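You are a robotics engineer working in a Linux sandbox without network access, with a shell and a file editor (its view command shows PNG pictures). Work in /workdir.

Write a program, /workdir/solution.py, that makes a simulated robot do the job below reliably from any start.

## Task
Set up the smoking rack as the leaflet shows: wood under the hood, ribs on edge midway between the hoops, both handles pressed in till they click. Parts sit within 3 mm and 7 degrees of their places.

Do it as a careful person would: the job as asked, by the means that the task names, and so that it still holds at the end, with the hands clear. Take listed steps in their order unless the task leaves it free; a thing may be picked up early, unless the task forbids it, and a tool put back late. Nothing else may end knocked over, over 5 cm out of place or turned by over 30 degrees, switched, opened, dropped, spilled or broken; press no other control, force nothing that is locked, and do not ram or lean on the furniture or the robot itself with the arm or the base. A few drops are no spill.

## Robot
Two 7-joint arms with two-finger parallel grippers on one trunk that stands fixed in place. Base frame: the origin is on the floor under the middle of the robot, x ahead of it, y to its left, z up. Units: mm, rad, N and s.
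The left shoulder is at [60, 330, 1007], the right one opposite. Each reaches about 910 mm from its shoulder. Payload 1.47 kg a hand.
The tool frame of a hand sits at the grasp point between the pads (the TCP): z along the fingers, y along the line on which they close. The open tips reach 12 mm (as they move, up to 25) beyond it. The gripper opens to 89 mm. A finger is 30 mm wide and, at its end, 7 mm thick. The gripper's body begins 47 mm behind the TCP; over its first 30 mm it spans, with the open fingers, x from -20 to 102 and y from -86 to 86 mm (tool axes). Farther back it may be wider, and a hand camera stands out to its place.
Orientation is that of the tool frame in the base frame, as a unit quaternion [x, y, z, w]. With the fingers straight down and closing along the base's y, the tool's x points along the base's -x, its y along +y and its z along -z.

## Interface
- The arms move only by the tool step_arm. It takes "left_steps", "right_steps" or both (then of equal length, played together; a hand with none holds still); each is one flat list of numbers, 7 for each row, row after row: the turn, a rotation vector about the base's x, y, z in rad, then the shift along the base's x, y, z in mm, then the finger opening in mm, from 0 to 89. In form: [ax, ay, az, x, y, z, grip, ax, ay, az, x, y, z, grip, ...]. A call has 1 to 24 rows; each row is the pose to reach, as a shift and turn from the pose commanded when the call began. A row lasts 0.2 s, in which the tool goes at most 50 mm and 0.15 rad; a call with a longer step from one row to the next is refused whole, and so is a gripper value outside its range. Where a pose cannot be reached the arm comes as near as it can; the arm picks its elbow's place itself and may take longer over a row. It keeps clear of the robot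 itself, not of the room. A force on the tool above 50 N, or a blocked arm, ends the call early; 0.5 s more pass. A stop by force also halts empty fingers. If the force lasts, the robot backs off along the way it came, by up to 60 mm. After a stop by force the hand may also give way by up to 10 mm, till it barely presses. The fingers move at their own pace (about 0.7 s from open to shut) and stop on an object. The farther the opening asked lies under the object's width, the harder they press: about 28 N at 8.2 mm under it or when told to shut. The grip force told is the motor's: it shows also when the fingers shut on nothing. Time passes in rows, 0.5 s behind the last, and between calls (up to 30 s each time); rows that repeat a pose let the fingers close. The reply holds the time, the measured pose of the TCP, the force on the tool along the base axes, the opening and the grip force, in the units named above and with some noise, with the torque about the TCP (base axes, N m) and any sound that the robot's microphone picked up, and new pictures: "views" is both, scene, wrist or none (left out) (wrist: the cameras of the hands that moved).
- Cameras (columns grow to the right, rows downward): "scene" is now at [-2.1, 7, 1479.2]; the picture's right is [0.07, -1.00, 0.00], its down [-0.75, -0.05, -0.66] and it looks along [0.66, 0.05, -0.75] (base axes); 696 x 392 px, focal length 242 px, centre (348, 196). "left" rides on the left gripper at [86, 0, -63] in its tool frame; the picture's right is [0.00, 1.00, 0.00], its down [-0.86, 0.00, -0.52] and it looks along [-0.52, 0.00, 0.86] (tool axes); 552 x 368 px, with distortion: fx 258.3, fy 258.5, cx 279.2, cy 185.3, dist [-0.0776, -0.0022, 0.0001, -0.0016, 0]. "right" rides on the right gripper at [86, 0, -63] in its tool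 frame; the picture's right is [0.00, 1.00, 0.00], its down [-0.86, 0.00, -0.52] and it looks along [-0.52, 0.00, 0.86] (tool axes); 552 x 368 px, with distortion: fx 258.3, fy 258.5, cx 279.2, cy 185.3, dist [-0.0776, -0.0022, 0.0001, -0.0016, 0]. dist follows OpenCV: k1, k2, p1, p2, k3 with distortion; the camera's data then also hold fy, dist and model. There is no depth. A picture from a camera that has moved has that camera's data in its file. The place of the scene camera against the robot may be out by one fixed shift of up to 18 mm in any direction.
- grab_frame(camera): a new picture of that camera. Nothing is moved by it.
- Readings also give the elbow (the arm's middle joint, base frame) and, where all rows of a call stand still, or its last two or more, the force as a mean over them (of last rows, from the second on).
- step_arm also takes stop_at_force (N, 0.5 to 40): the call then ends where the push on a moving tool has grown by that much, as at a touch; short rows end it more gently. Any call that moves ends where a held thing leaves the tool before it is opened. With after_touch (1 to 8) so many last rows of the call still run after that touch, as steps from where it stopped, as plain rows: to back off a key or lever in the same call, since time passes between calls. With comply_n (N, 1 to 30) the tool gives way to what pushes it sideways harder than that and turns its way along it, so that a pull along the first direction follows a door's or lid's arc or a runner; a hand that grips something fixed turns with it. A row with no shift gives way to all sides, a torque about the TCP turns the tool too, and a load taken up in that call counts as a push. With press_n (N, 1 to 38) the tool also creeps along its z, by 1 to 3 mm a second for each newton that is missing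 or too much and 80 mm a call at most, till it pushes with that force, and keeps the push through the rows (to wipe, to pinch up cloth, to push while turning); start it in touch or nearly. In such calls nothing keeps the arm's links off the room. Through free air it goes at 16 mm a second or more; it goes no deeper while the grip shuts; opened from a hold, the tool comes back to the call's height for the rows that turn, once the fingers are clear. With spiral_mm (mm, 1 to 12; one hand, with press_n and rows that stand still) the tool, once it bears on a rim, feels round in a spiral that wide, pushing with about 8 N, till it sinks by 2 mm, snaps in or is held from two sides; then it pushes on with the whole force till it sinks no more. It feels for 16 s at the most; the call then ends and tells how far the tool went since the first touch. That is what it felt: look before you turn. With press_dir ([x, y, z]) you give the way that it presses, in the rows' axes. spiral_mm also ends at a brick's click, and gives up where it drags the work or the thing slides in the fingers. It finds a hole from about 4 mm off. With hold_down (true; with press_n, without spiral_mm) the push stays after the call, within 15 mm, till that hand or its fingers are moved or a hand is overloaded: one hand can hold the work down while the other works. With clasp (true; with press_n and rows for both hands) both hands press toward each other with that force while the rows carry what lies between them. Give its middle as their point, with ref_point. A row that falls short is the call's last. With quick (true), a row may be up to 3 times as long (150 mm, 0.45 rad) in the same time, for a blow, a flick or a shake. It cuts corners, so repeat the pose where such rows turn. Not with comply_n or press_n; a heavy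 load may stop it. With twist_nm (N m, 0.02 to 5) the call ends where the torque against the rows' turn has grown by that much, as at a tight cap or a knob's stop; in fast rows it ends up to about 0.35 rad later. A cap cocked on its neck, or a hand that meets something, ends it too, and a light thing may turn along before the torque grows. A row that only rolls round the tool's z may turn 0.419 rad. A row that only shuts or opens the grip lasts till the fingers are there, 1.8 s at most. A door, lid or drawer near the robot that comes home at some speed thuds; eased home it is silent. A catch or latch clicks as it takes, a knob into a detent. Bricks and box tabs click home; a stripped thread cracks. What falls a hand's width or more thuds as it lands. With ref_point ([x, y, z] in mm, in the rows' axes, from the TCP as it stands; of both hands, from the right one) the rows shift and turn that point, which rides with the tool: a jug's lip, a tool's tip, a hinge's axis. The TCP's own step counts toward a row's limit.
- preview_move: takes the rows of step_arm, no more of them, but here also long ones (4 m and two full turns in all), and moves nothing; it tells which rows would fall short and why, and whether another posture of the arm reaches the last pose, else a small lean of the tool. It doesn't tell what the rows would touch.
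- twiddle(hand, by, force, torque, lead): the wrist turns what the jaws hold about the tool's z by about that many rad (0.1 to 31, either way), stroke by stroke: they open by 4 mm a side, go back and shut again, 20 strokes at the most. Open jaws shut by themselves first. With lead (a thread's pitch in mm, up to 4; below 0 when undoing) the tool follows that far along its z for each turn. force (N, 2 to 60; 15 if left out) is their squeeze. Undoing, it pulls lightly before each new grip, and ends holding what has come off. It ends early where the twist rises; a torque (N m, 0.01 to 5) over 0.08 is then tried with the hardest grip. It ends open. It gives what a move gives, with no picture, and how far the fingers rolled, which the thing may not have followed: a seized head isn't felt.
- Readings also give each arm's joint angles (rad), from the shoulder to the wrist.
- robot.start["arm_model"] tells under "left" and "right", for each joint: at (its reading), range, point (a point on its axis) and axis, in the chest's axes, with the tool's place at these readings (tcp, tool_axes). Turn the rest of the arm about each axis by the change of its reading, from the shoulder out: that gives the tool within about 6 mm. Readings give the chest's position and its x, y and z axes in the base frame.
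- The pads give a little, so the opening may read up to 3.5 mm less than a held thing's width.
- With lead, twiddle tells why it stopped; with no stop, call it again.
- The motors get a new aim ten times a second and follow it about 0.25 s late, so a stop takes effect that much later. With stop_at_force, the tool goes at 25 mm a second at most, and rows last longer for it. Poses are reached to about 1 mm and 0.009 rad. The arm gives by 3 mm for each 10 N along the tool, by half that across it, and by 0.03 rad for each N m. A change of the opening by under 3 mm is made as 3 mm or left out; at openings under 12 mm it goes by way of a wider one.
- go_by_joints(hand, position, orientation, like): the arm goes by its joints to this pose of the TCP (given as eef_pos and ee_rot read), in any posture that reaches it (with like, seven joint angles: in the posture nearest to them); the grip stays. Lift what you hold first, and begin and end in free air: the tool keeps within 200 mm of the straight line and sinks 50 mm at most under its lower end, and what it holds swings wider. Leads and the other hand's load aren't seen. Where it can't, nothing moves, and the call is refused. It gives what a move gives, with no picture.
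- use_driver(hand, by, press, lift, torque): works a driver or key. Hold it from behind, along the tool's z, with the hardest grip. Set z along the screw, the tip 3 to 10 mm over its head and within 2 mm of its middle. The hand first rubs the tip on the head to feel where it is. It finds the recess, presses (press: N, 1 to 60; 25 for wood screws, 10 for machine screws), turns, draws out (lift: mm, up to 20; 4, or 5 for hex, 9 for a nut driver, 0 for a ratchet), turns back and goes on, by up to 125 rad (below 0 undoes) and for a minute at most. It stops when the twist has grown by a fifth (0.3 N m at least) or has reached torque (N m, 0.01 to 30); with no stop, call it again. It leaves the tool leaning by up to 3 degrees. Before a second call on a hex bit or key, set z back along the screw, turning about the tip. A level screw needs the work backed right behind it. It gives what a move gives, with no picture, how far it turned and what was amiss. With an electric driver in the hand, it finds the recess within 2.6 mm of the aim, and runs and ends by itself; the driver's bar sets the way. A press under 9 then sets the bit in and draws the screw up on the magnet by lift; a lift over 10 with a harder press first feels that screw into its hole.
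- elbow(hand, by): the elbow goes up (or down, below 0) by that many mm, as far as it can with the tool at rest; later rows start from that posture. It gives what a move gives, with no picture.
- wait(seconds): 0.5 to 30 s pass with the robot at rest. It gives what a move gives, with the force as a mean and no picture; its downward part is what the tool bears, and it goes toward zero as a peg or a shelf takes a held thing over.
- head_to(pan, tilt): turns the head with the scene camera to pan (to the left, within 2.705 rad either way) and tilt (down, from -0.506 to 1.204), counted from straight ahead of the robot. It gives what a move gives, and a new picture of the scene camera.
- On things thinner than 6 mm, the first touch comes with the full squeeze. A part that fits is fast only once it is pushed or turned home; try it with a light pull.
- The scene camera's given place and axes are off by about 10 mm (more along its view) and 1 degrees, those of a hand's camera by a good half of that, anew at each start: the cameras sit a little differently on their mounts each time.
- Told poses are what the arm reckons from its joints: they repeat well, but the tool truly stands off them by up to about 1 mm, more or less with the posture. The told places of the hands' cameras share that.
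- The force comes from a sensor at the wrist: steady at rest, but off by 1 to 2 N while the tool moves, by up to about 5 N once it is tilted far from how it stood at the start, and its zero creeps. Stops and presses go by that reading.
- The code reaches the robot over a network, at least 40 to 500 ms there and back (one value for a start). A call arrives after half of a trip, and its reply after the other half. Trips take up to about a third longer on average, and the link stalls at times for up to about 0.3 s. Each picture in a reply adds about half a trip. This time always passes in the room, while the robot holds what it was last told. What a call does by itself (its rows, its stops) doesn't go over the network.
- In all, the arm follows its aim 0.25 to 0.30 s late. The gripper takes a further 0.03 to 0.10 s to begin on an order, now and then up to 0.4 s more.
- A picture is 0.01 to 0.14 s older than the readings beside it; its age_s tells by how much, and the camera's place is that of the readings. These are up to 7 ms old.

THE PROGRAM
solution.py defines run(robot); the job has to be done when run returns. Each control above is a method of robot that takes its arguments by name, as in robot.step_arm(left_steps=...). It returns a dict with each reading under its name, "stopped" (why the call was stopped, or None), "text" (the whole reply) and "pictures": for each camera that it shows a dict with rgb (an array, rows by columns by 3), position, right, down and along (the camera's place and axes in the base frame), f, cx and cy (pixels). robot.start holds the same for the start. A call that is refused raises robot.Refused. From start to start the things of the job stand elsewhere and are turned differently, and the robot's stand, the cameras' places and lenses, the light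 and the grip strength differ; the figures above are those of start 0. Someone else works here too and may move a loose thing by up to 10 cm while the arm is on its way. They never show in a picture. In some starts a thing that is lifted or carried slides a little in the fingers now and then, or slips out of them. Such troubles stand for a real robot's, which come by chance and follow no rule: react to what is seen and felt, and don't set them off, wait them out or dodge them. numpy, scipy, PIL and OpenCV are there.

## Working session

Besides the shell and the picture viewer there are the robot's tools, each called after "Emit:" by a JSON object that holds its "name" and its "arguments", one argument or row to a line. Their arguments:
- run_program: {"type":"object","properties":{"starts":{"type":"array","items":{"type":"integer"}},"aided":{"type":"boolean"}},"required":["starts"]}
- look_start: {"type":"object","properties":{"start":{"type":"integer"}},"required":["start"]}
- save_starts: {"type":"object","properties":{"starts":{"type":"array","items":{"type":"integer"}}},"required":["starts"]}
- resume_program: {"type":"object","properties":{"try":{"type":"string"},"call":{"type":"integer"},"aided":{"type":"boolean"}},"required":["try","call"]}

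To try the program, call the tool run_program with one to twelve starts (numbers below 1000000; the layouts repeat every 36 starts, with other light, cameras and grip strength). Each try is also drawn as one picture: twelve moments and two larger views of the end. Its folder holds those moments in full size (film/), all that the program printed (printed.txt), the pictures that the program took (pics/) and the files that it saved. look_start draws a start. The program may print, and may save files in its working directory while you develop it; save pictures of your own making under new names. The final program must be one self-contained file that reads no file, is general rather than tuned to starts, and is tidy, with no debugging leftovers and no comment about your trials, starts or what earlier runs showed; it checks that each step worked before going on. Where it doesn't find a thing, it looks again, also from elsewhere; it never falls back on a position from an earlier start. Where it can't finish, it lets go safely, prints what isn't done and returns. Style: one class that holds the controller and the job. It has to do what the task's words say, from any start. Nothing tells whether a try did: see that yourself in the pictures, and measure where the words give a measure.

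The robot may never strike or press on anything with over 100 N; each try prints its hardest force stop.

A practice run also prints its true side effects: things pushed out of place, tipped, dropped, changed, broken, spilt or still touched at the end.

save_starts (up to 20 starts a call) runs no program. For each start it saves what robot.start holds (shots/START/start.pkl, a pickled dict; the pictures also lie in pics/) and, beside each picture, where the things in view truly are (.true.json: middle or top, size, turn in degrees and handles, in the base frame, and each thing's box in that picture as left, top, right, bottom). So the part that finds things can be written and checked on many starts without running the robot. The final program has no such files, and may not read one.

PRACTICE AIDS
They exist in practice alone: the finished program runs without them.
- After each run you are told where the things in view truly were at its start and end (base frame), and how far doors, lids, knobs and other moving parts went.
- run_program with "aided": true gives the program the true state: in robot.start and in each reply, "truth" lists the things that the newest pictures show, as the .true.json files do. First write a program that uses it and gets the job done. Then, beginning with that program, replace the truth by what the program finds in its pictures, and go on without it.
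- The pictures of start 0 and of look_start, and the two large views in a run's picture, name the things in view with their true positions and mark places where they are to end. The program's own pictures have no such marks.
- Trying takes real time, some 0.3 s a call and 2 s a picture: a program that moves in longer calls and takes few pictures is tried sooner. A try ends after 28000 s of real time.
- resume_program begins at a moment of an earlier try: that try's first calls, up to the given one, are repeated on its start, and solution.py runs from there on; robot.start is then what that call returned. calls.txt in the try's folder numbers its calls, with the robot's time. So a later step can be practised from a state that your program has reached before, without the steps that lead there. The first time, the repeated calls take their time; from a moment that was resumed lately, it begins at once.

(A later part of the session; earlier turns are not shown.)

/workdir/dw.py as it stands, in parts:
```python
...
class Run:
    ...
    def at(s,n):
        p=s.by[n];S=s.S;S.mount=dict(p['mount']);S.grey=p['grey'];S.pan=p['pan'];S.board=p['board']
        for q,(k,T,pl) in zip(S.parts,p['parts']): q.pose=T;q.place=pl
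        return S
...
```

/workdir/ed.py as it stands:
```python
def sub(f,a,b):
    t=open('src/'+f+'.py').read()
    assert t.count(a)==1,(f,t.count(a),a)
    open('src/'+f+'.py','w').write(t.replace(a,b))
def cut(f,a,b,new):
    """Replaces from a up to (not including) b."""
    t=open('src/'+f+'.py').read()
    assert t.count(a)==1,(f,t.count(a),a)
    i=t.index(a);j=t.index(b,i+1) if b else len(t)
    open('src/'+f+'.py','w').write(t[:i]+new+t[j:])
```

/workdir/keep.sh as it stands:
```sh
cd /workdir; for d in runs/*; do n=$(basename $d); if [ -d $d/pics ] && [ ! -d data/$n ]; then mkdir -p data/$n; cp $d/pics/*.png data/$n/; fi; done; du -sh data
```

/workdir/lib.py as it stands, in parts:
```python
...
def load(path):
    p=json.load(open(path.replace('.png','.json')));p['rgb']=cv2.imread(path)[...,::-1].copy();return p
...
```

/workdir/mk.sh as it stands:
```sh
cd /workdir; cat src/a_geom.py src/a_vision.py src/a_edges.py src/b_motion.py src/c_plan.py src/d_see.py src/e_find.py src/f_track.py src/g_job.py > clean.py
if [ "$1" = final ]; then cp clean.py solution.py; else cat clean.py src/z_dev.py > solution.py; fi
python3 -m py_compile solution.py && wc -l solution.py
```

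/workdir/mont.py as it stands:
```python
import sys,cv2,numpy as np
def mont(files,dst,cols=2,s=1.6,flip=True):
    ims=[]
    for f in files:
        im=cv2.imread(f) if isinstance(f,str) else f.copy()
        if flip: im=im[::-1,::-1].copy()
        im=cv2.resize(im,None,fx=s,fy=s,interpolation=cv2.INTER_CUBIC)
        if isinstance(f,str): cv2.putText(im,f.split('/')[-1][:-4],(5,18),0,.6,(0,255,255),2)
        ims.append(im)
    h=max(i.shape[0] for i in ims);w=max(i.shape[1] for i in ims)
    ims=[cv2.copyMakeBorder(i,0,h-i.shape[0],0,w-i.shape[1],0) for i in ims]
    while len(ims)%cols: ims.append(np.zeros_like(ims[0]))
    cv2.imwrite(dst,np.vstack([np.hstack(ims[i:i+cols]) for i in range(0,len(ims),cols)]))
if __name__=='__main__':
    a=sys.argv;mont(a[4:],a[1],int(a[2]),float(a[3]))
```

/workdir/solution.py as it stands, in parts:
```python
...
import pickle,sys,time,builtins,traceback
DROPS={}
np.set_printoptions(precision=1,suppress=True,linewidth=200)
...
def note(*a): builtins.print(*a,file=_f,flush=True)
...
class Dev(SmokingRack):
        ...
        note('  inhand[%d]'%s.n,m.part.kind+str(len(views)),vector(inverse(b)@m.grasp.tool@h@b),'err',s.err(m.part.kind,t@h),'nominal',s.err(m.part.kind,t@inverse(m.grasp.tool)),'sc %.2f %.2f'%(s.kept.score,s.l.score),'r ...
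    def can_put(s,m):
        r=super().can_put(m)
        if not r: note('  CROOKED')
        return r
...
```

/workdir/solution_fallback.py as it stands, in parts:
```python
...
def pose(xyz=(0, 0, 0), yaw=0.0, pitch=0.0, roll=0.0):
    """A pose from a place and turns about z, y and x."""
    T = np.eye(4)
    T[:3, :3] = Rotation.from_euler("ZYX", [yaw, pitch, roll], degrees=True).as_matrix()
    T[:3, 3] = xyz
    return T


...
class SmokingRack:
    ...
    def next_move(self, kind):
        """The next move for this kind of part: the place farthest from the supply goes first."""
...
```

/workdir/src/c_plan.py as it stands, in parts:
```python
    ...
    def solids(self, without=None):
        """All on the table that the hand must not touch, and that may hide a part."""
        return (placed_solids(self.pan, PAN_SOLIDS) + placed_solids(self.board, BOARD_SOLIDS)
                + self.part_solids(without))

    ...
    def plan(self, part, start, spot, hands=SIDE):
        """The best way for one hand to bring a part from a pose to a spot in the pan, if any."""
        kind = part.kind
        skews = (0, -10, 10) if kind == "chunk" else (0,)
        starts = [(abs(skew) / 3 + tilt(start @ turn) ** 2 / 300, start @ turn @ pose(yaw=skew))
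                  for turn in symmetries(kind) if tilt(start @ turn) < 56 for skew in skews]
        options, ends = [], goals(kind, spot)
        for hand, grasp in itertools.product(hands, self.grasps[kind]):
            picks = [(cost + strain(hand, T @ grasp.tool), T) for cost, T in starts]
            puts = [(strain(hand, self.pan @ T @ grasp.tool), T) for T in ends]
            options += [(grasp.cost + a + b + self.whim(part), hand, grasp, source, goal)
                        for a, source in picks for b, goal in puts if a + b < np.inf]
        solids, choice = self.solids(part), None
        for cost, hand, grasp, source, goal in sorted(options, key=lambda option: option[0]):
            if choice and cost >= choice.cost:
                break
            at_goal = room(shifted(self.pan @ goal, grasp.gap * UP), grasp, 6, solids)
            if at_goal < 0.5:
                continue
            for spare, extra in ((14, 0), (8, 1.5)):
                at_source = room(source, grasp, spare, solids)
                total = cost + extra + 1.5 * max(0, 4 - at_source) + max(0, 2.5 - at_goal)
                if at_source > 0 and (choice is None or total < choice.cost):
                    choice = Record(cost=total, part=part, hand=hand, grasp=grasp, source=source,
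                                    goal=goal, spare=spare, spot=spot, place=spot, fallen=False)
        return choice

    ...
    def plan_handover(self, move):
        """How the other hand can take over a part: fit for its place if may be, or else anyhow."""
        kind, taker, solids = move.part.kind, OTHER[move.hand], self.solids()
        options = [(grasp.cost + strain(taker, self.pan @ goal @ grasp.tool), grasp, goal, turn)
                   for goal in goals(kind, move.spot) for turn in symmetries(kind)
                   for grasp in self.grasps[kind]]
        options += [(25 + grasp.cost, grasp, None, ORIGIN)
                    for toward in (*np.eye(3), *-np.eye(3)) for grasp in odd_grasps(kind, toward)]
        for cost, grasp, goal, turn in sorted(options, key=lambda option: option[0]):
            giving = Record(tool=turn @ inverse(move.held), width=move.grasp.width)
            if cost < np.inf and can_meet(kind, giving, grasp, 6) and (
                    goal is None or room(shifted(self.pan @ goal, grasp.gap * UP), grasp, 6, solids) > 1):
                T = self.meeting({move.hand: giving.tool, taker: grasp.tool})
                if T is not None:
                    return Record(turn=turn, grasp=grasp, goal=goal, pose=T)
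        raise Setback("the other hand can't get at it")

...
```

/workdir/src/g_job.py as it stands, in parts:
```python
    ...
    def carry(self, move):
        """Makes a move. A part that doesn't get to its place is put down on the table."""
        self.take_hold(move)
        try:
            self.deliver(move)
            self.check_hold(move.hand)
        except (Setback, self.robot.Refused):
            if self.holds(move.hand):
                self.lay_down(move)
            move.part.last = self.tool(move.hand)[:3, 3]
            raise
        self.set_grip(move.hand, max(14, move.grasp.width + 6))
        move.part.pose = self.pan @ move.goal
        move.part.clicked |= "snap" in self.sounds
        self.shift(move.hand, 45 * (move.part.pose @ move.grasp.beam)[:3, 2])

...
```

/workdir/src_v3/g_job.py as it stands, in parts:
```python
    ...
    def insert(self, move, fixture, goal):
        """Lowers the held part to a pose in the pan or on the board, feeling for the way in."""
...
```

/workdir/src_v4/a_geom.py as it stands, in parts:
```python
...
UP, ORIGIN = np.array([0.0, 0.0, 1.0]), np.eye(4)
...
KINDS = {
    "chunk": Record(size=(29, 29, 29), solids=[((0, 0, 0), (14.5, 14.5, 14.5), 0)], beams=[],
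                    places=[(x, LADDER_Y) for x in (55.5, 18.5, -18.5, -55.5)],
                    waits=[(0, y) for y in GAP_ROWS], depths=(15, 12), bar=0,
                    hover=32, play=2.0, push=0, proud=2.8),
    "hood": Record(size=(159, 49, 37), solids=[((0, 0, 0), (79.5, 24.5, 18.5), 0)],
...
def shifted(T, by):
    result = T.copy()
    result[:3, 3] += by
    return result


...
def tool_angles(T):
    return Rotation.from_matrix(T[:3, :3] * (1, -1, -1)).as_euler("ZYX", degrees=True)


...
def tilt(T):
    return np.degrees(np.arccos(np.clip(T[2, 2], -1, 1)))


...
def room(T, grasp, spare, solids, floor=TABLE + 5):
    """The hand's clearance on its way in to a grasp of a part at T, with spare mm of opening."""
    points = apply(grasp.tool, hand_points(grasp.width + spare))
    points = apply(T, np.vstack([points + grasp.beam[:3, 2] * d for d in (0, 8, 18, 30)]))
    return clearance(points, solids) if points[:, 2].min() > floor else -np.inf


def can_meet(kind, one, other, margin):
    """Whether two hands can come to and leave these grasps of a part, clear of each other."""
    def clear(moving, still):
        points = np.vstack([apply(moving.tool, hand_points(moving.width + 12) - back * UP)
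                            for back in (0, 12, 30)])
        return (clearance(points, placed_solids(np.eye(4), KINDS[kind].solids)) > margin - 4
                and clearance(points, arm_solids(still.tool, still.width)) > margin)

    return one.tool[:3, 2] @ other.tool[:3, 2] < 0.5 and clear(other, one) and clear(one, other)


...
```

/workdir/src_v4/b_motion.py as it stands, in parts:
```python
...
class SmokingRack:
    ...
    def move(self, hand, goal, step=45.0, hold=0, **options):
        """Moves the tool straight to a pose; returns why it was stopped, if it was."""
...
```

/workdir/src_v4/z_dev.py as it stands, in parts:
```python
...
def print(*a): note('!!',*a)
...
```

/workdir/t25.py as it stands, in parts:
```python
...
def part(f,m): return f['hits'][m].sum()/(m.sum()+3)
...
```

```bash
cd /workdir && cat > /tmp/p.py <<'E'
import sys;sys.path.insert(0,'/workdir')
from ed import *
sub('a_geom','''def can_meet(kind''','''def release(grasp):
    """How far the fingers open to let go of a part in the pan."""
    return max(13, grasp.width + 6)


def room_to_let_go(kind, T, grasp, solids):
    """The hand's clearance as it leaves a part at T; it has followed a wire a little way down."""
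    rise = -2.5 if KINDS[kind].bar else grasp.gap
    return room(shifted(T, rise * UP), grasp, release(grasp) + 1 - grasp.width, solids)


def can_meet(kind''')
sub('c_plan','at_goal = room(shifted(self.pan @ goal, grasp.gap * UP), grasp, 6, solids)','at_goal = room_to_let_go(kind, self.pan @ goal, grasp, solids)')
sub('c_plan','goal is None or room(shifted(self.pan @ goal, grasp.gap * UP), grasp, 6, solids) > 1','goal is None or room_to_let_go(kind, self.pan @ goal, grasp, solids) > 1')
sub('g_job','max(14, move.grasp.width + 6)','release(move.grasp)')
sub('a_geom','release(grasp) + 1 - grasp.width','release(grasp) - grasp.width')
sub('a_geom','max(13, grasp','max(14, grasp')
E
python3 /tmp/p.py; cat > t31.py <<'E'
from dw import *
start=pickle.load(open(glob.glob('shots/*/start.pkl')[0],'rb'))
for d in sorted(glob.glob('runs/02[014]*')):
    R=Run(d[5:]);seen=set()
    for p in R.log:
        if 'take_hold' in p['tag'] and (p['move'][0],p['spot']) not in seen and p['spot'][1] in (62,146,18):
            seen.add((p['move'][0],p['spot']));S=R.at(p['n']);S.robot.start=start;S.state=dict(start);part=S.parts[p['move'][0]]
            if tilt(part.pose)>10: continue
            m=S.plan(part,part.pose,p['spot'])
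            print(d[5:],part.kind,p['spot'],m and (m.hand,tool_angles(m.source@m.grasp.tool),m.grasp.depth,'%.1f'%m.cost,'goal %.1f src %.1f'%(room_to_let_go(part.kind,S.pan@m.goal,m.grasp,S.solids(part)),room(m.source,m.grasp,m.spare,S.solids(part)))))
E
python3 t31.py
```

```text
021_start108 hoop (0, 18.0) ('left', array([  6.5, -17.2,  13.7]), 19, '1.5', 'goal 19.6 src 6.7')
021_start109 hoop (0, 18.0) ('left', array([ -4.7, -17.8,  13.1]), 19, '3.2', 'goal 18.2 src 4.7')
021_start110 hoop (0, 18.0) ('left', array([ -8.5, -28.3,   3.3]), 19, '1.5', 'goal 20.7 src 27.3')
021_start110 hoop (0, 62.0) ('left', array([-13.5, -27.8,  15.6]), 11, '5.7', 'goal 3.8 src 10.1')
021_start111 hoop (0, 18.0) ('left', array([  1. , -18.2,   0.4]), 19, '0.0', 'goal 21.2 src 25.9')
021_start111 hoop (0, 62.0) ('left', array([ -3.5, -18. ,  14.9]), 11, '4.2', 'goal 3.3 src 13.1')
024_start112 hoop (0, 18.0) ('left', array([ -0.4, -18.2,  -0.2]), 19, '0.6', 'goal 20.4 src 25.6')
024_start112 hoop (0, 62.0) ('left', array([ -6.9, -27.2,  13.7]), 11, '5.0', 'goal 3.8 src 8.5')
024_start112 handle (0, 146.0) ('left', array([ -0.2, -18. ,  -0. ]), 24, '0.0', 'goal 25.5 src 65.7')
024_start113 hoop (0, 18.0) ('left', array([  4.3, -18.2,   0.4]), 19, '0.0', 'goal 20.3 src 25.4')
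024_start113 hoop (0, 62.0) ('left', array([  0.3, -17.5,  12.3]), 11, '4.2', 'goal 3.3 src 10.8')
024_start113 handle (0, 146.0) ('left', array([  4.6, -18.1,   0.5]), 24, '0.0', 'goal 25.3 src 57.0')
024_start114 hoop (0, 62.0) ('left', array([  0.2, -38.3,   0.3]), 15, '3.0', 'goal 3.1 src 9.0')
024_start114 hoop (0, 18.0) ('left', array([  0.2, -27.9,  -0.5]), 19, '0.8', 'goal 20.6 src 10.4')
024_start114 handle (0, 146.0) ('left', array([ 17.6, -34.5, -29.2]), 24, '4.8', 'goal 21.2 src 8.2')
024_start115 hoop (0, 18.0) ('left', array([  3.2, -18.5,   0.6]), 19, '0.0', 'goal 20.2 src 25.3')
024_start115 hoop (0, 62.0) ('left', array([ -0.7, -17.8,  12.2]), 11, '4.2', 'goal 3.6 src 10.2')
024_start115 handle (0, 146.0) ('left', array([  3.2, -18.4,   0.1]), 24, '0.0', 'goal 25.5 src 65.3')
024_start116 hoop (0, 18.0) ('left', array([ -8.9, -17.6,   0.2]), 19, '0.9', 'goal 20.1 src 26.2')
024_start116 hoop (0, 62.0) ('left', array([-15.2, -27.8,  13.5]), 11, '5.1', 'goal 3.7 src 8.7')
024_start116 handle (0, 146.0) ('left', array([ -9. , -18.1,   0.2]), 24, '0.0', 'goal 25.4 src 65.6')
```

```bash
cd /workdir && grep -h "PICK.*hoop.*depth 11" runs/0[12]*/notes.txt | wc -l; sh mk.sh final; awk 'length>104{c++}END{print c" long lines"}' solution.py
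```

```text
0
1813 solution.py
9 long lines
```

Emit:
{"name": "run_program", "arguments": {
  "starts": [117,118,119,120,121,122],
  "aided": false
}}

```text
start 117: the program ran to its end; ended at 1420 s after 1003 calls; force stops 0; side effects: none; picture: runs/025_start117/film.png
truly, at the start (base frame, mm): smoking pan middle [716.0, 51.0, 749.0], turned -89.0 degrees; hickory chunk middle [674.0, -170.0, 764.0], turned -136.0 degrees; hickory chunk middle [568.0, -186.0, 759.0], turned -106.0 degrees; hickory chunk middle [706.0, -445.0, 754.0], turned -49.0 degrees; hickory chunk middle [762.0, -408.0, 759.0], turned -117.0 degrees; smoke hood middle [612.0, 359.0, 768.0], turned -2.0 degrees; wire hoop middle [729.0, 252.0, 775.0], turned -92.0 degrees; wire hoop middle [730.0, 288.0, 775.0], turned -92.0 degrees; wire hoop middle [731.0, 324.0, 775.0], turned -92.0 degrees; wire hoop middle [732.0, 360.0, 775.0], turned -92.0 degrees; wire hoop middle [733.0, 396.0, 775.0], turned -92.0 degrees; rib portion middle [573.0, -84.0, 769.0], turned 150.0 degrees; rib portion middle [761.0, -216.0, 779.0], turned -100.0 degrees; rib portion middle [758.0, -305.0, 779.0], turned 83.0 degrees; rib portion middle [747.0, -353.0, 779.0], turned -94.0 degrees; carrying handle middle [734.0, 437.0, 794.0], turned -92.0 degrees
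truly, at the end (base frame, mm): smoking pan middle [707.0, 53.0, 749.0], turned -90.0 degrees; smoke hood middle [707.0, 156.0, 763.0], turned -90.0 degrees; wire hoop middle [707.0, -61.0, 770.0], turned -90.0 degrees; wire hoop middle [707.0, 71.0, 770.0], turned -90.0 degrees; wire hoop middle [707.0, 27.0, 770.0], turned -90.0 degrees; wire hoop middle [707.0, -17.0, 770.0], turned -90.0 degrees; wire hoop middle [706.0, 115.0, 770.0], turned -90.0 degrees; rib portion middle [707.0, -40.0, 774.0], turned 90.0 degrees; rib portion middle [707.0, 5.0, 774.0], turned -90.0 degrees; rib portion middle [705.0, 49.0, 774.0], turned 90.0 degrees; rib portion middle [706.0, 94.0, 774.0], turned -90.0 degrees; carrying handle middle [707.0, -93.0, 789.0], turned -90.0 degrees; carrying handle middle [707.0, 199.0, 789.0], turned -90.0 degrees; hoop board middle [687.0, 367.0, 752.0], turned -92.0 degrees; rib board middle [707.0, -260.0, 745.0], turned -90.0 degrees
chunk: the arm was stopped on its way
chunk: it isn't where it was seen
chunk: it slipped out
chunk: it isn't where it was seen
The rack is set up.

start 118: the program ran to its end; ended at 1389 s after 915 calls; force stops 0; side effects: none; picture: runs/025_start118/film.png
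truly, at the start (base frame, mm): smoking pan middle [689.0, -41.0, 749.0], turned -90.0 degrees; hickory chunk middle [537.0, -68.0, 754.0], turned -10.0 degrees; hickory chunk middle [540.0, -206.0, 759.0], turned -57.0 degrees; hickory chunk middle [815.0, -424.0, 754.0], turned 73.0 degrees; hickory chunk middle [523.0, -501.0, 754.0], turned -17.0 degrees; smoke hood middle [588.0, 257.0, 768.0], turned 0.0 degrees; wire hoop middle [708.0, 153.0, 775.0], turned -90.0 degrees; wire hoop middle [708.0, 189.0, 775.0], turned -90.0 degrees; wire hoop middle [708.0, 225.0, 775.0], turned -90.0 degrees; wire hoop middle [708.0, 261.0, 775.0], turned -90.0 degrees; wire hoop middle [708.0, 297.0, 775.0], turned -90.0 degrees; rib portion middle [738.0, -245.0, 779.0], turned -88.0 degrees; rib portion middle [703.0, -325.0, 779.0], turned -90.0 degrees; rib portion middle [703.0, -387.0, 779.0], turned -92.0 degrees; rib portion middle [703.0, -449.0, 779.0], turned -94.0 degrees; carrying handle middle [708.0, 339.0, 794.0], turned -90.0 degrees
truly, at the end (base frame, mm): smoking pan middle [681.0, -38.0, 749.0], turned -91.0 degrees; smoke hood middle [683.0, 67.0, 763.0], turned -91.0 degrees; wire hoop middle [680.0, -152.0, 770.0], turned -91.0 degrees; wire hoop middle [681.0, -64.0, 770.0], turned -91.0 degrees; wire hoop middle [681.0, -19.0, 770.0], turned -91.0 degrees; wire hoop middle [680.0, -107.0, 770.0], turned -91.0 degrees; wire hoop middle [682.0, 25.0, 770.0], turned -91.0 degrees; rib portion middle [680.0, -86.0, 774.0], turned -91.0 degrees; rib portion middle [681.0, 2.0, 774.0], turned -91.0 degrees; rib portion middle [680.0, -42.0, 774.0], turned -90.0 degrees; rib portion middle [679.0, -130.0, 774.0], turned -90.0 degrees; carrying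 handle middle [679.0, -184.0, 789.0], turned -91.0 degrees; carrying handle middle [683.0, 108.0, 789.0], turned -91.0 degrees; rib board middle [663.0, -356.0, 745.0], turned -90.0 degrees; hoop board middle [663.0, 267.0, 752.0], turned -90.0 degrees
chunk: it isn't where it was seen
The rack is set up.

start 119: the program ran to its end; ended at 1340 s after 889 calls; force stops 0; side effects: none; picture: runs/025_start119/film.png
truly, at the start (base frame, mm): smoking pan middle [708.0, 61.0, 749.0], turned -88.0 degrees; hickory chunk middle [562.0, -183.0, 764.0], turned -94.0 degrees; hickory chunk middle [537.0, -231.0, 754.0], turned -86.0 degrees; hickory chunk middle [691.0, -403.0, 759.0], turned 70.0 degrees; hickory chunk middle [830.0, -308.0, 754.0], turned 168.0 degrees; smoke hood middle [581.0, 353.0, 768.0], turned 4.0 degrees; wire hoop middle [709.0, 258.0, 775.0], turned -86.0 degrees; wire hoop middle [706.0, 294.0, 775.0], turned -86.0 degrees; wire hoop middle [704.0, 330.0, 775.0], turned -86.0 degrees; wire hoop middle [701.0, 366.0, 775.0], turned -86.0 degrees; wire hoop middle [699.0, 402.0, 775.0], turned -86.0 degrees; rib portion middle [709.0, -158.0, 779.0], turned -84.0 degrees; rib portion middle [713.0, -220.0, 779.0], turned -86.0 degrees; rib portion middle [718.0, -281.0, 779.0], turned -88.0 degrees; rib portion middle [722.0, -343.0, 779.0], turned -90.0 degrees; carrying handle middle [696.0, 444.0, 794.0], turned -86.0 degrees
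truly, at the end (base frame, mm): smoking pan middle [701.0, 63.0, 749.0], turned -89.0 degrees; smoke hood middle [699.0, 167.0, 763.0], turned 91.0 degrees; wire hoop middle [701.0, 81.0, 770.0], turned -89.0 degrees; wire hoop middle [704.0, -51.0, 770.0], turned -89.0 degrees; wire hoop middle [703.0, -6.0, 770.0], turned -89.0 degrees; wire hoop middle [702.0, 38.0, 770.0], turned -89.0 degrees; wire hoop middle [700.0, 125.0, 770.0], turned -89.0 degrees; rib portion middle [703.0, -29.0, 774.0], turned -89.0 degrees; rib portion middle [702.0, 15.0, 774.0], turned -89.0 degrees; rib portion middle [700.0, 60.0, 774.0], turned -89.0 degrees; rib portion middle [701.0, 103.0, 774.0], turned -88.0 degrees; carrying handle middle [698.0, 209.0, 789.0], turned -89.0 degrees; carrying handle middle [704.0, -83.0, 789.0], turned -89.0 degrees; hoop board middle [655.0, 368.0, 752.0], turned -86.0 degrees; rib board middle [676.0, -253.0, 745.0], turned -86.0 degrees
The rack is set up.

start 120: the program ran to its end; ended at 1715 s after 948 calls; force stops 0; side effects: none; picture: runs/025_start120/film.png
truly, at the start (base frame, mm): smoking pan middle [690.0, -139.0, 749.0], turned -97.0 degrees; hickory chunk middle [520.0, -352.0, 764.0], turned -82.0 degrees; hickory chunk middle [554.0, -191.0, 754.0], turned 150.0 degrees; hickory chunk middle [484.0, -513.0, 759.0], turned 85.0 degrees; hickory chunk middle [735.0, -563.0, 764.0], turned -11.0 degrees; smoke hood middle [615.0, 174.0, 768.0], turned -5.0 degrees; wire hoop middle [726.0, 60.0, 775.0], turned -95.0 degrees; wire hoop middle [729.0, 96.0, 775.0], turned -95.0 degrees; wire hoop middle [732.0, 131.0, 775.0], turned -95.0 degrees; wire hoop middle [736.0, 167.0, 775.0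], turned -95.0 degrees; wire hoop middle [739.0, 203.0, 775.0], turned -95.0 degrees; rib portion middle [679.0, -362.0, 779.0], turned -95.0 degrees; rib portion middle [672.0, -423.0, 779.0], turned -97.0 degrees; rib portion middle [665.0, -485.0, 779.0], turned -99.0 degrees; rib portion middle [658.0, -546.0, 779.0], turned -101.0 degrees; carrying handle middle [743.0, 245.0, 794.0], turned -95.0 degrees
truly, at the end (base frame, mm): smoking pan middle [685.0, -138.0, 749.0], turned -97.0 degrees; smoke hood middle [698.0, -36.0, 763.0], turned -97.0 degrees; wire hoop middle [671.0, -251.0, 770.0], turned -97.0 degrees; wire hoop middle [676.0, -208.0, 770.0], turned -97.0 degrees; wire hoop middle [682.0, -164.0, 770.0], turned -97.0 degrees; wire hoop middle [687.0, -120.0, 770.0], turned -97.0 degrees; wire hoop middle [693.0, -76.0, 770.0], turned -97.0 degrees; rib portion middle [689.0, -99.0, 774.0], turned -97.0 degrees; rib portion middle [685.0, -142.0, 774.0], turned -97.0 degrees; rib portion middle [679.0, -186.0, 774.0], turned -98.0 degrees; rib portion middle [673.0, -230.0, 774.0], turned -97.0 degrees; carrying handle middle [666.0, -283.0, 789.0], turned 83.0 degrees; carrying handle middle [704.0, 7.0, 789.0], turned -97.0 degrees; rib board middle [629.0, -449.0, 745.0], turned -97.0 degrees; hoop board middle [691.0, 177.0, 752.0], turned -95.0 degrees
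chunk: the arm was stopped on its way
handle: the arm was stopped on its way
The rack is set up.

start 121: the program ran to its end; ended at 1316 s after 890 calls; force stops 0; side effects: none; picture: runs/025_start121/film.png
truly, at the start (base frame, mm): smoking pan middle [668.0, -3.0, 749.0], turned -86.0 degrees; hickory chunk middle [541.0, -92.0, 754.0], turned 164.0 degrees; hickory chunk middle [545.0, -308.0, 764.0], turned -100.0 degrees; hickory chunk middle [517.0, -432.0, 754.0], turned 90.0 degrees; hickory chunk middle [661.0, -468.0, 754.0], turned 91.0 degrees; smoke hood middle [572.0, 310.0, 768.0], turned -2.0 degrees; wire hoop middle [689.0, 203.0, 775.0], turned -92.0 degrees; wire hoop middle [690.0, 239.0, 775.0], turned -92.0 degrees; wire hoop middle [691.0, 275.0, 775.0], turned -92.0 degrees; wire hoop middle [692.0, 311.0, 775.0], turned -92.0 degrees; wire hoop middle [693.0, 347.0, 775.0], turned -92.0 degrees; rib portion middle [683.0, -204.0, 779.0], turned 79.0 degrees; rib portion middle [703.0, -285.0, 779.0], turned -86.0 degrees; rib portion middle [707.0, -347.0, 779.0], turned -88.0 degrees; rib portion middle [712.0, -409.0, 779.0], turned -90.0 degrees; carrying handle middle [694.0, 389.0, 794.0], turned -92.0 degrees
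truly, at the end (base frame, mm): smoking pan middle [661.0, -1.0, 749.0], turned -86.0 degrees; smoke hood middle [654.0, 102.0, 763.0], turned -86.0 degrees; wire hoop middle [660.0, 17.0, 770.0], turned -86.0 degrees; wire hoop middle [663.0, -26.0, 770.0], turned -86.0 degrees; wire hoop middle [668.0, -115.0, 770.0], turned -86.0 degrees; wire hoop middle [665.0, -70.0, 770.0], turned -86.0 degrees; wire hoop middle [657.0, 61.0, 770.0], turned -86.0 degrees; rib portion middle [667.0, -93.0, 774.0], turned 94.0 degrees; rib portion middle [663.0, -49.0, 774.0], turned -86.0 degrees; rib portion middle [662.0, -4.0, 774.0], turned -86.0 degrees; rib portion middle [659.0, 38.0, 774.0], turned -86.0 degrees; carrying handle middle [652.0, 145.0, 789.0], turned -86.0 degrees; carrying handle middle [670.0, -147.0, 789.0], turned -86.0 degrees; hoop board middle [647.0, 318.0, 752.0], turned -92.0 degrees; rib board middle [665.0, -319.0, 745.0], turned -86.0 degrees
chunk: it isn't where it was seen
chunk: it isn't in its place
The rack is set up.

start 122: the program ran to its end; ended at 1616 s after 953 calls; force stops 0; side effects: none; picture: runs/025_start122/film.png
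truly, at the start (base frame, mm): smoking pan middle [699.0, -30.0, 749.0], turned -93.0 degrees; hickory chunk middle [547.0, -58.0, 754.0], turned -26.0 degrees; hickory chunk middle [527.0, -265.0, 760.0], turned -32.0 degrees; hickory chunk middle [794.0, -391.0, 759.0], turned 82.0 degrees; hickory chunk middle [801.0, -241.0, 754.0], turned 92.0 degrees; smoke hood middle [624.0, 278.0, 768.0], turned -4.0 degrees; wire hoop middle [737.0, 166.0, 775.0], turned -94.0 degrees; wire hoop middle [739.0, 202.0, 775.0], turned -94.0 degrees; wire hoop middle [742.0, 238.0, 775.0], turned -94.0 degrees; wire hoop middle [744.0, 274.0, 775.0], turned -94.0 degrees; wire hoop middle [746.0, 310.0, 775.0], turned -94.0 degrees; rib portion middle [704.0, -256.0, 779.0], turned -92.0 degrees; rib portion middle [700.0, -317.0, 779.0], turned -94.0 degrees; rib portion middle [696.0, -379.0, 779.0], turned -96.0 degrees; rib portion middle [692.0, -441.0, 779.0], turned -98.0 degrees; carrying handle middle [749.0, 352.0, 794.0], turned -94.0 degrees
truly, at the end (base frame, mm): smoking pan middle [694.0, -28.0, 749.0], turned -93.0 degrees; smoke hood middle [699.0, 74.0, 763.0], turned -93.0 degrees; wire hoop middle [693.0, -54.0, 770.0], turned -93.0 degrees; wire hoop middle [695.0, -10.0, 770.0], turned -93.0 degrees; wire hoop middle [691.0, -98.0, 770.0], turned -93.0 degrees; wire hoop middle [689.0, -142.0, 770.0], turned -92.0 degrees; wire hoop middle [697.0, 34.0, 770.0], turned -93.0 degrees; rib portion middle [697.0, 12.0, 774.0], turned -92.0 degrees; rib portion middle [694.0, -32.0, 774.0], turned -92.0 degrees; rib portion middle [692.0, -77.0, 774.0], turned -92.0 degrees; rib portion middle [690.0, -121.0, 774.0], turned -93.0 degrees; carrying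 handle middle [687.0, -174.0, 789.0], turned -93.0 degrees; carrying handle middle [702.0, 117.0, 789.0], turned -93.0 degrees; rib board middle [658.0, -346.0, 745.0], turned -94.0 degrees; hoop board middle [699.0, 283.0, 752.0], turned -94.0 degrees
hoop: it slipped out
The rack is set up.
```

```bash
cd /workdir && sh keep.sh; ls runs/025_start117; head -5 runs/025_start117/calls.txt; grep -n -i "left the tool\|thud" runs/025_start*/calls.txt | head -20
```

```text
1.2G	data
calls.txt
film
film.png
pics
printed.txt
solution.py
1 3.2 s go_by_joints
2 7.1 s go_by_joints
3 8.3 s go_by_joints
4 8.4 s grab_frame
5 10.1 s go_by_joints
```

View /workdir/runs/025_start120/film.png

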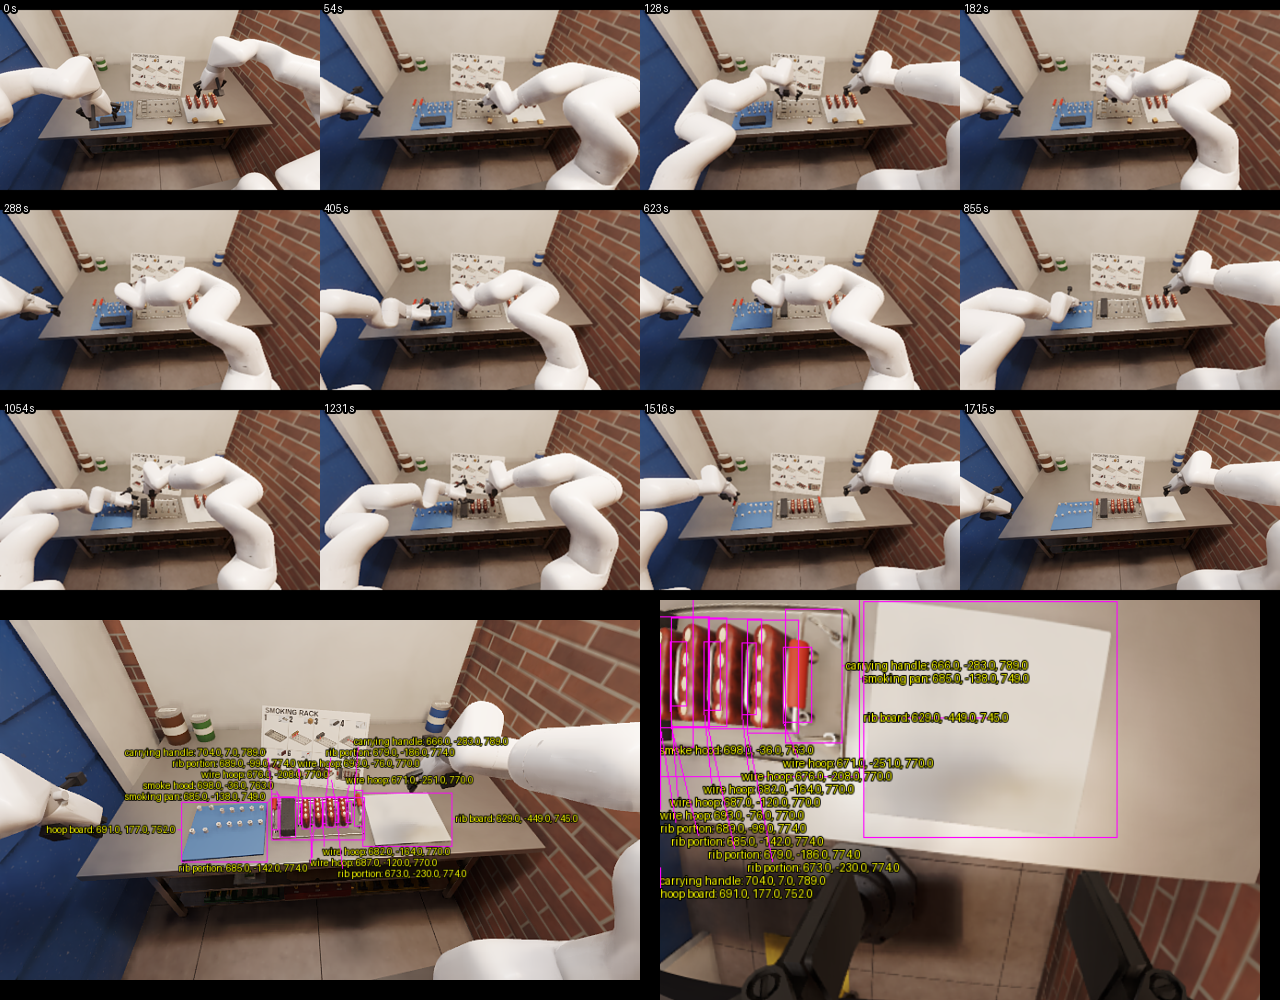

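```bash
cd /workdir && cp solution.py solution_fallback.py && cat > /tmp/p.py <<'E'
import sys;sys.path.insert(0,'/workdir')
from ed import *
sub('z_dev','DROPS={}','DROPS=dict(chunk=.15,hood=.35,hoop=.3,rib=.35,handle=.4)\nSHOVE=dict(chunk=2,rib=2)')
sub('z_dev','''    def can_put(s,m):''','''    def next_move(s,kind):
        if SHOVE.get(kind): SHOVE[kind]-=1;return None
        return super().next_move(kind)
    def plan_shove(s,part):
        r=super().plan_shove(part);note(' SHOVE[%d]'%s.n,part.kind,part.pose[:3,3],r and (r.hand,tool_angles(r.start),r.by));return r
    def can_put(s,m):''')
E
python3 /tmp/p.py; sh mk.sh
```

```text
1939 solution.py
```

Emit:
{"name": "run_program", "arguments": {
  "starts": [123,124,125,126,127,128],
  "aided": true
}}

```text
start 123: the program ran to its end; ended at 1755 s after 1014 calls; force stops 0; side effects: none; picture: runs/026_start123/film.png
truly, at the start (base frame, mm): smoking pan middle [624.0, -101.0, 749.0], turned -91.0 degrees; hickory chunk middle [582.0, -301.0, 764.0], turned 0.0 degrees; hickory chunk middle [530.0, -413.0, 760.0], turned -62.0 degrees; hickory chunk middle [812.0, -319.0, 754.0], turned 4.0 degrees; hickory chunk middle [751.0, -573.0, 754.0], turned -10.0 degrees; smoke hood middle [567.0, 216.0, 768.0], turned -3.0 degrees; wire hoop middle [682.0, 106.0, 775.0], turned -93.0 degrees; wire hoop middle [684.0, 142.0, 775.0], turned -93.0 degrees; wire hoop middle [686.0, 178.0, 775.0], turned -93.0 degrees; wire hoop middle [688.0, 214.0, 775.0], turned -93.0 degrees; wire hoop middle [690.0, 250.0, 775.0], turned -93.0 degrees; rib portion middle [703.0, -318.0, 779.0], turned -86.0 degrees; rib portion middle [705.0, -380.0, 779.0], turned -88.0 degrees; rib portion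 middle [708.0, -442.0, 779.0], turned -90.0 degrees; rib portion middle [678.0, -497.0, 779.0], turned -89.0 degrees; carrying handle middle [692.0, 292.0, 794.0], turned -93.0 degrees
truly, at the end (base frame, mm): smoking pan middle [618.0, -100.0, 749.0], turned -92.0 degrees; smoke hood middle [621.0, 4.0, 763.0], turned -92.0 degrees; wire hoop middle [614.0, -214.0, 770.0], turned -91.0 degrees; wire hoop middle [616.0, -170.0, 770.0], turned -91.0 degrees; wire hoop middle [617.0, -126.0, 770.0], turned -92.0 degrees; wire hoop middle [618.0, -82.0, 770.0], turned 88.0 degrees; wire hoop middle [620.0, -38.0, 770.0], turned -92.0 degrees; rib portion middle [615.0, -192.0, 774.0], turned -92.0 degrees; rib portion middle [617.0, -104.0, 774.0], turned -92.0 degrees; rib portion middle [617.0, -147.0, 774.0], turned -92.0 degrees; rib portion middle [619.0, -60.0, 774.0], turned -92.0 degrees; carrying handle middle [623.0, 46.0, 789.0], turned -92.0 degrees; carrying handle middle [613.0, -246.0, 789.0], turned -92.0 degrees; rib board middle [667.0, -413.0, 745.0], turned -88.0 degrees; hoop board middle [643.0, 222.0, 752.0], turned -93.0 degrees

start 124: the program ran to its end; ended at 2263 s after 1239 calls; force stops 0; side effects: none; picture: runs/026_start124/film.png
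truly, at the start (base frame, mm): smoking pan middle [704.0, 57.0, 749.0], turned -89.0 degrees; hickory chunk middle [593.0, -236.0, 764.0], turned 135.0 degrees; hickory chunk middle [580.0, -90.0, 754.0], turned 99.0 degrees; hickory chunk middle [563.0, -306.0, 761.0], turned 147.0 degrees; hickory chunk middle [597.0, -373.0, 764.0], turned 120.0 degrees; smoke hood middle [591.0, 354.0, 768.0], turned 3.0 degrees; wire hoop middle [716.0, 255.0, 775.0], turned -87.0 degrees; wire hoop middle [714.0, 291.0, 775.0], turned -87.0 degrees; wire hoop middle [712.0, 327.0, 775.0], turned -87.0 degrees; wire hoop middle [711.0, 363.0, 775.0], turned -87.0 degrees; wire hoop middle [709.0, 399.0, 775.0], turned -87.0 degrees; rib portion middle [673.0, -156.0, 779.0], turned 90.0 degrees; rib portion middle [779.0, -215.0, 779.0], turned -78.0 degrees; rib portion middle [735.0, -291.0, 779.0], turned -89.0 degrees; rib portion middle [738.0, -353.0, 779.0], turned -91.0 degrees; carrying handle middle [707.0, 441.0, 794.0], turned -87.0 degrees
truly, at the end (base frame, mm): smoking pan middle [697.0, 58.0, 749.0], turned -90.0 degrees; smoke hood middle [697.0, 162.0, 763.0], turned 90.0 degrees; wire hoop middle [698.0, -56.0, 770.0], turned -90.0 degrees; wire hoop middle [698.0, -12.0, 770.0], turned -89.0 degrees; wire hoop middle [696.0, 77.0, 770.0], turned 90.0 degrees; wire hoop middle [697.0, 32.0, 770.0], turned -90.0 degrees; wire hoop middle [697.0, 120.0, 770.0], turned -89.0 degrees; rib portion middle [697.0, -34.0, 774.0], turned 90.0 degrees; rib portion middle [697.0, 54.0, 774.0], turned -90.0 degrees; rib portion middle [697.0, 10.0, 774.0], turned -89.0 degrees; rib portion middle [697.0, 98.0, 774.0], turned -89.0 degrees; carrying handle middle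 [698.0, -88.0, 789.0], turned -90.0 degrees; carrying handle middle [696.0, 204.0, 789.0], turned 90.0 degrees; hoop board middle [665.0, 367.0, 752.0], turned -87.0 degrees; rib board middle [694.0, -262.0, 745.0], turned -87.0 degrees

start 125: the program ran to its end; ended at 2166 s after 1302 calls; force stops 0; side effects: none; picture: runs/026_start125/film.png
truly, at the start (base frame, mm): smoking pan middle [721.0, 20.0, 749.0], turned -88.0 degrees; hickory chunk middle [646.0, -225.0, 764.0], turned -45.0 degrees; hickory chunk middle [586.0, -101.0, 754.0], turned -127.0 degrees; hickory chunk middle [637.0, -353.0, 764.0], turned 29.0 degrees; hickory chunk middle [858.0, -335.0, 754.0], turned 167.0 degrees; smoke hood middle [618.0, 320.0, 768.0], turned 0.0 degrees; wire hoop middle [737.0, 215.0, 775.0], turned -90.0 degrees; wire hoop middle [738.0, 251.0, 775.0], turned -90.0 degrees; wire hoop middle [738.0, 287.0, 775.0], turned -90.0 degrees; wire hoop middle [738.0, 323.0, 775.0], turned -90.0 degrees; wire hoop middle [738.0, 359.0, 775.0], turned -90.0 degrees; rib portion middle [748.0, -204.0, 779.0], turned -90.0 degrees; rib portion middle [746.0, -266.0, 779.0], turned -92.0 degrees; rib portion middle [744.0, -328.0, 779.0], turned -94.0 degrees; rib portion middle [743.0, -390.0, 779.0], turned -96.0 degrees; carrying handle middle [739.0, 401.0, 794.0], turned -90.0 degrees
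truly, at the end (base frame, mm): smoking pan middle [713.0, 20.0, 749.0], turned -89.0 degrees; smoke hood middle [710.0, 124.0, 763.0], turned -88.0 degrees; wire hoop middle [714.0, -6.0, 770.0], turned -89.0 degrees; wire hoop middle [712.0, 82.0, 770.0], turned -89.0 degrees; wire hoop middle [715.0, -94.0, 770.0], turned 92.0 degrees; wire hoop middle [715.0, -49.0, 770.0], turned -88.0 degrees; wire hoop middle [713.0, 38.0, 770.0], turned -89.0 degrees; rib portion middle [714.0, -28.0, 774.0], turned -89.0 degrees; rib portion middle [712.0, 60.0, 774.0], turned -89.0 degrees; rib portion middle [715.0, -72.0, 774.0], turned -88.0 degrees; rib portion middle [713.0, 17.0, 774.0], turned 92.0 degrees; carrying handle middle [710.0, 166.0, 789.0], turned -89.0 degrees; carrying handle middle [717.0, -126.0, 789.0], turned -89.0 degrees; hoop board middle [693.0, 330.0, 752.0], turned -90.0 degrees; rib board middle [705.0, -297.0, 745.0], turned -92.0 degrees

start 126: the program ran to its end; ended at 1633 s after 1072 calls; force stops 0; side effects: none; picture: runs/026_start126/film.png
truly, at the start (base frame, mm): smoking pan middle [698.0, -4.0, 749.0], turned -93.0 degrees; hickory chunk middle [542.0, -81.0, 754.0], turned -39.0 degrees; hickory chunk middle [506.0, -284.0, 760.0], turned -142.0 degrees; hickory chunk middle [523.0, -451.0, 759.0], turned -17.0 degrees; hickory chunk middle [560.0, -325.0, 764.0], turned -63.0 degrees; smoke hood middle [610.0, 310.0, 768.0], turned -1.0 degrees; wire hoop middle [728.0, 203.0, 775.0], turned -91.0 degrees; wire hoop middle [729.0, 239.0, 775.0], turned -91.0 degrees; wire hoop middle [730.0, 275.0, 775.0], turned -91.0 degrees; wire hoop middle [731.0, 311.0, 775.0], turned -91.0 degrees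; wire hoop middle [732.0, 347.0, 775.0], turned -91.0 degrees; rib portion middle [697.0, -218.0, 779.0], turned -123.0 degrees; rib portion middle [680.0, -281.0, 779.0], turned -94.0 degrees; rib portion middle [675.0, -343.0, 779.0], turned -96.0 degrees; rib portion middle [661.0, -399.0, 779.0], turned 81.0 degrees; carrying handle middle [733.0, 389.0, 794.0], turned -91.0 degrees
truly, at the end (base frame, mm): smoking pan middle [691.0, -3.0, 749.0], turned -94.0 degrees; smoke hood middle [698.0, 100.0, 763.0], turned -94.0 degrees; wire hoop middle [684.0, -117.0, 770.0], turned -94.0 degrees; wire hoop middle [687.0, -72.0, 770.0], turned -94.0 degrees; wire hoop middle [694.0, 59.0, 770.0], turned 86.0 degrees; wire hoop middle [689.0, -29.0, 770.0], turned -94.0 degrees; wire hoop middle [692.0, 15.0, 770.0], turned -94.0 degrees; rib portion middle [690.0, -5.0, 774.0], turned -94.0 degrees; rib portion middle [686.0, -50.0, 774.0], turned -94.0 degrees; rib portion middle [694.0, 38.0, 774.0], turned -94.0 degrees; rib portion middle [686.0, -95.0, 774.0], turned 86.0 degrees; carrying handle middle [701.0, 143.0, 789.0], turned -94.0 degrees; carrying handle middle [682.0, -148.0, 789.0], turned -94.0 degrees; rib board middle [638.0, -309.0, 745.0], turned -94.0 degrees; hoop board middle [686.0, 318.0, 752.0], turned -91.0 degrees

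start 127: the program ran to its end; ended at 1961 s after 1214 calls; force stops 0; side effects: none; picture: runs/026_start127/film.png
truly, at the start (base frame, mm): smoking pan middle [695.0, 21.0, 749.0], turned -87.0 degrees; hickory chunk middle [557.0, -36.0, 754.0], turned 5.0 degrees; hickory chunk middle [623.0, -283.0, 764.0], turned -29.0 degrees; hickory chunk middle [707.0, -445.0, 759.0], turned 82.0 degrees; hickory chunk middle [651.0, -439.0, 761.0], turned 153.0 degrees; smoke hood middle [576.0, 336.0, 768.0], turned -4.0 degrees; wire hoop middle [688.0, 224.0, 775.0], turned -94.0 degrees; wire hoop middle [691.0, 260.0, 775.0], turned -94.0 degrees; wire hoop middle [694.0, 296.0, 775.0], turned -94.0 degrees; wire hoop middle [696.0, 331.0, 775.0], turned -94.0 degrees; wire hoop middle [699.0, 367.0, 775.0], turned -94.0 degrees; rib portion middle [733.0, -190.0, 779.0], turned -61.0 degrees; rib portion middle [751.0, -258.0, 779.0], turned 103.0 degrees; rib portion middle [731.0, -324.0, 779.0], turned -89.0 degrees; rib portion middle [735.0, -386.0, 779.0], turned -91.0 degrees; carrying handle middle [702.0, 409.0, 794.0], turned -94.0 degrees
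truly, at the end (base frame, mm): smoking pan middle [689.0, 22.0, 749.0], turned -87.0 degrees; smoke hood middle [683.0, 125.0, 763.0], turned -87.0 degrees; wire hoop middle [695.0, -91.0, 770.0], turned 93.0 degrees; wire hoop middle [688.0, 40.0, 770.0], turned -87.0 degrees; wire hoop middle [693.0, -47.0, 770.0], turned -87.0 degrees; wire hoop middle [691.0, -3.0, 770.0], turned -87.0 degrees; wire hoop middle [686.0, 84.0, 770.0], turned -87.0 degrees; rib portion middle [692.0, -25.0, 774.0], turned -87.0 degrees; rib portion middle [693.0, -70.0, 774.0], turned 94.0 degrees; rib portion middle [689.0, 18.0, 774.0], turned -87.0 degrees; rib portion middle [687.0, 62.0, 774.0], turned -86.0 degrees; carrying handle middle [681.0, 168.0, 789.0], turned -87.0 degrees; carrying handle middle [697.0, -123.0, 789.0], turned -87.0 degrees; hoop board middle [651.0, 341.0, 752.0], turned -94.0 degrees; rib board middle [691.0, -300.0, 745.0], turned -86.0 degrees

start 128: the program ran to its end; ended at 2261 s after 1307 calls; force stops 0; side effects: none; picture: runs/026_start128/film.png
truly, at the start (base frame, mm): smoking pan middle [683.0, 40.0, 749.0], turned -91.0 degrees; hickory chunk middle [601.0, -175.0, 764.0], turned -9.0 degrees; hickory chunk middle [537.0, -74.0, 754.0], turned 7.0 degrees; hickory chunk middle [604.0, -418.0, 760.0], turned -119.0 degrees; hickory chunk middle [522.0, -393.0, 764.0], turned -72.0 degrees; smoke hood middle [581.0, 347.0, 768.0], turned -4.0 degrees; wire hoop middle [695.0, 236.0, 775.0], turned -94.0 degrees; wire hoop middle [697.0, 272.0, 775.0], turned -94.0 degrees; wire hoop middle [699.0, 308.0, 775.0], turned -94.0 degrees; wire hoop middle [702.0, 344.0, 775.0], turned -94.0 degrees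; wire hoop middle [704.0, 380.0, 775.0], turned -94.0 degrees; rib portion middle [684.0, -185.0, 779.0], turned -93.0 degrees; rib portion middle [678.0, -247.0, 779.0], turned -95.0 degrees; rib portion middle [707.0, -315.0, 779.0], turned 60.0 degrees; rib portion middle [729.0, -387.0, 779.0], turned -88.0 degrees; carrying handle middle [707.0, 422.0, 794.0], turned -94.0 degrees
truly, at the end (base frame, mm): smoking pan middle [673.0, 42.0, 749.0], turned -92.0 degrees; smoke hood middle [678.0, 146.0, 763.0], turned -92.0 degrees; wire hoop middle [669.0, -72.0, 770.0], turned -92.0 degrees; wire hoop middle [673.0, 15.0, 770.0], turned -92.0 degrees; wire hoop middle [674.0, 60.0, 770.0], turned -92.0 degrees; wire hoop middle [671.0, -28.0, 770.0], turned -92.0 degrees; wire hoop middle [676.0, 104.0, 770.0], turned -92.0 degrees; rib portion middle [674.0, 38.0, 774.0], turned -92.0 degrees; rib portion middle [674.0, 81.0, 774.0], turned -92.0 degrees; rib portion middle [673.0, -7.0, 774.0], turned 87.0 degrees; rib portion middle [670.0, -50.0, 774.0], turned 88.0 degrees; carrying handle middle [668.0, -104.0, 789.0], turned -92.0 degrees; carrying handle middle [680.0, 188.0, 789.0], turned -92.0 degrees; hoop board middle [657.0, 353.0, 752.0], turned -94.0 degrees; rib board middle [636.0, -275.0, 745.0], turned -95.0 degrees
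```

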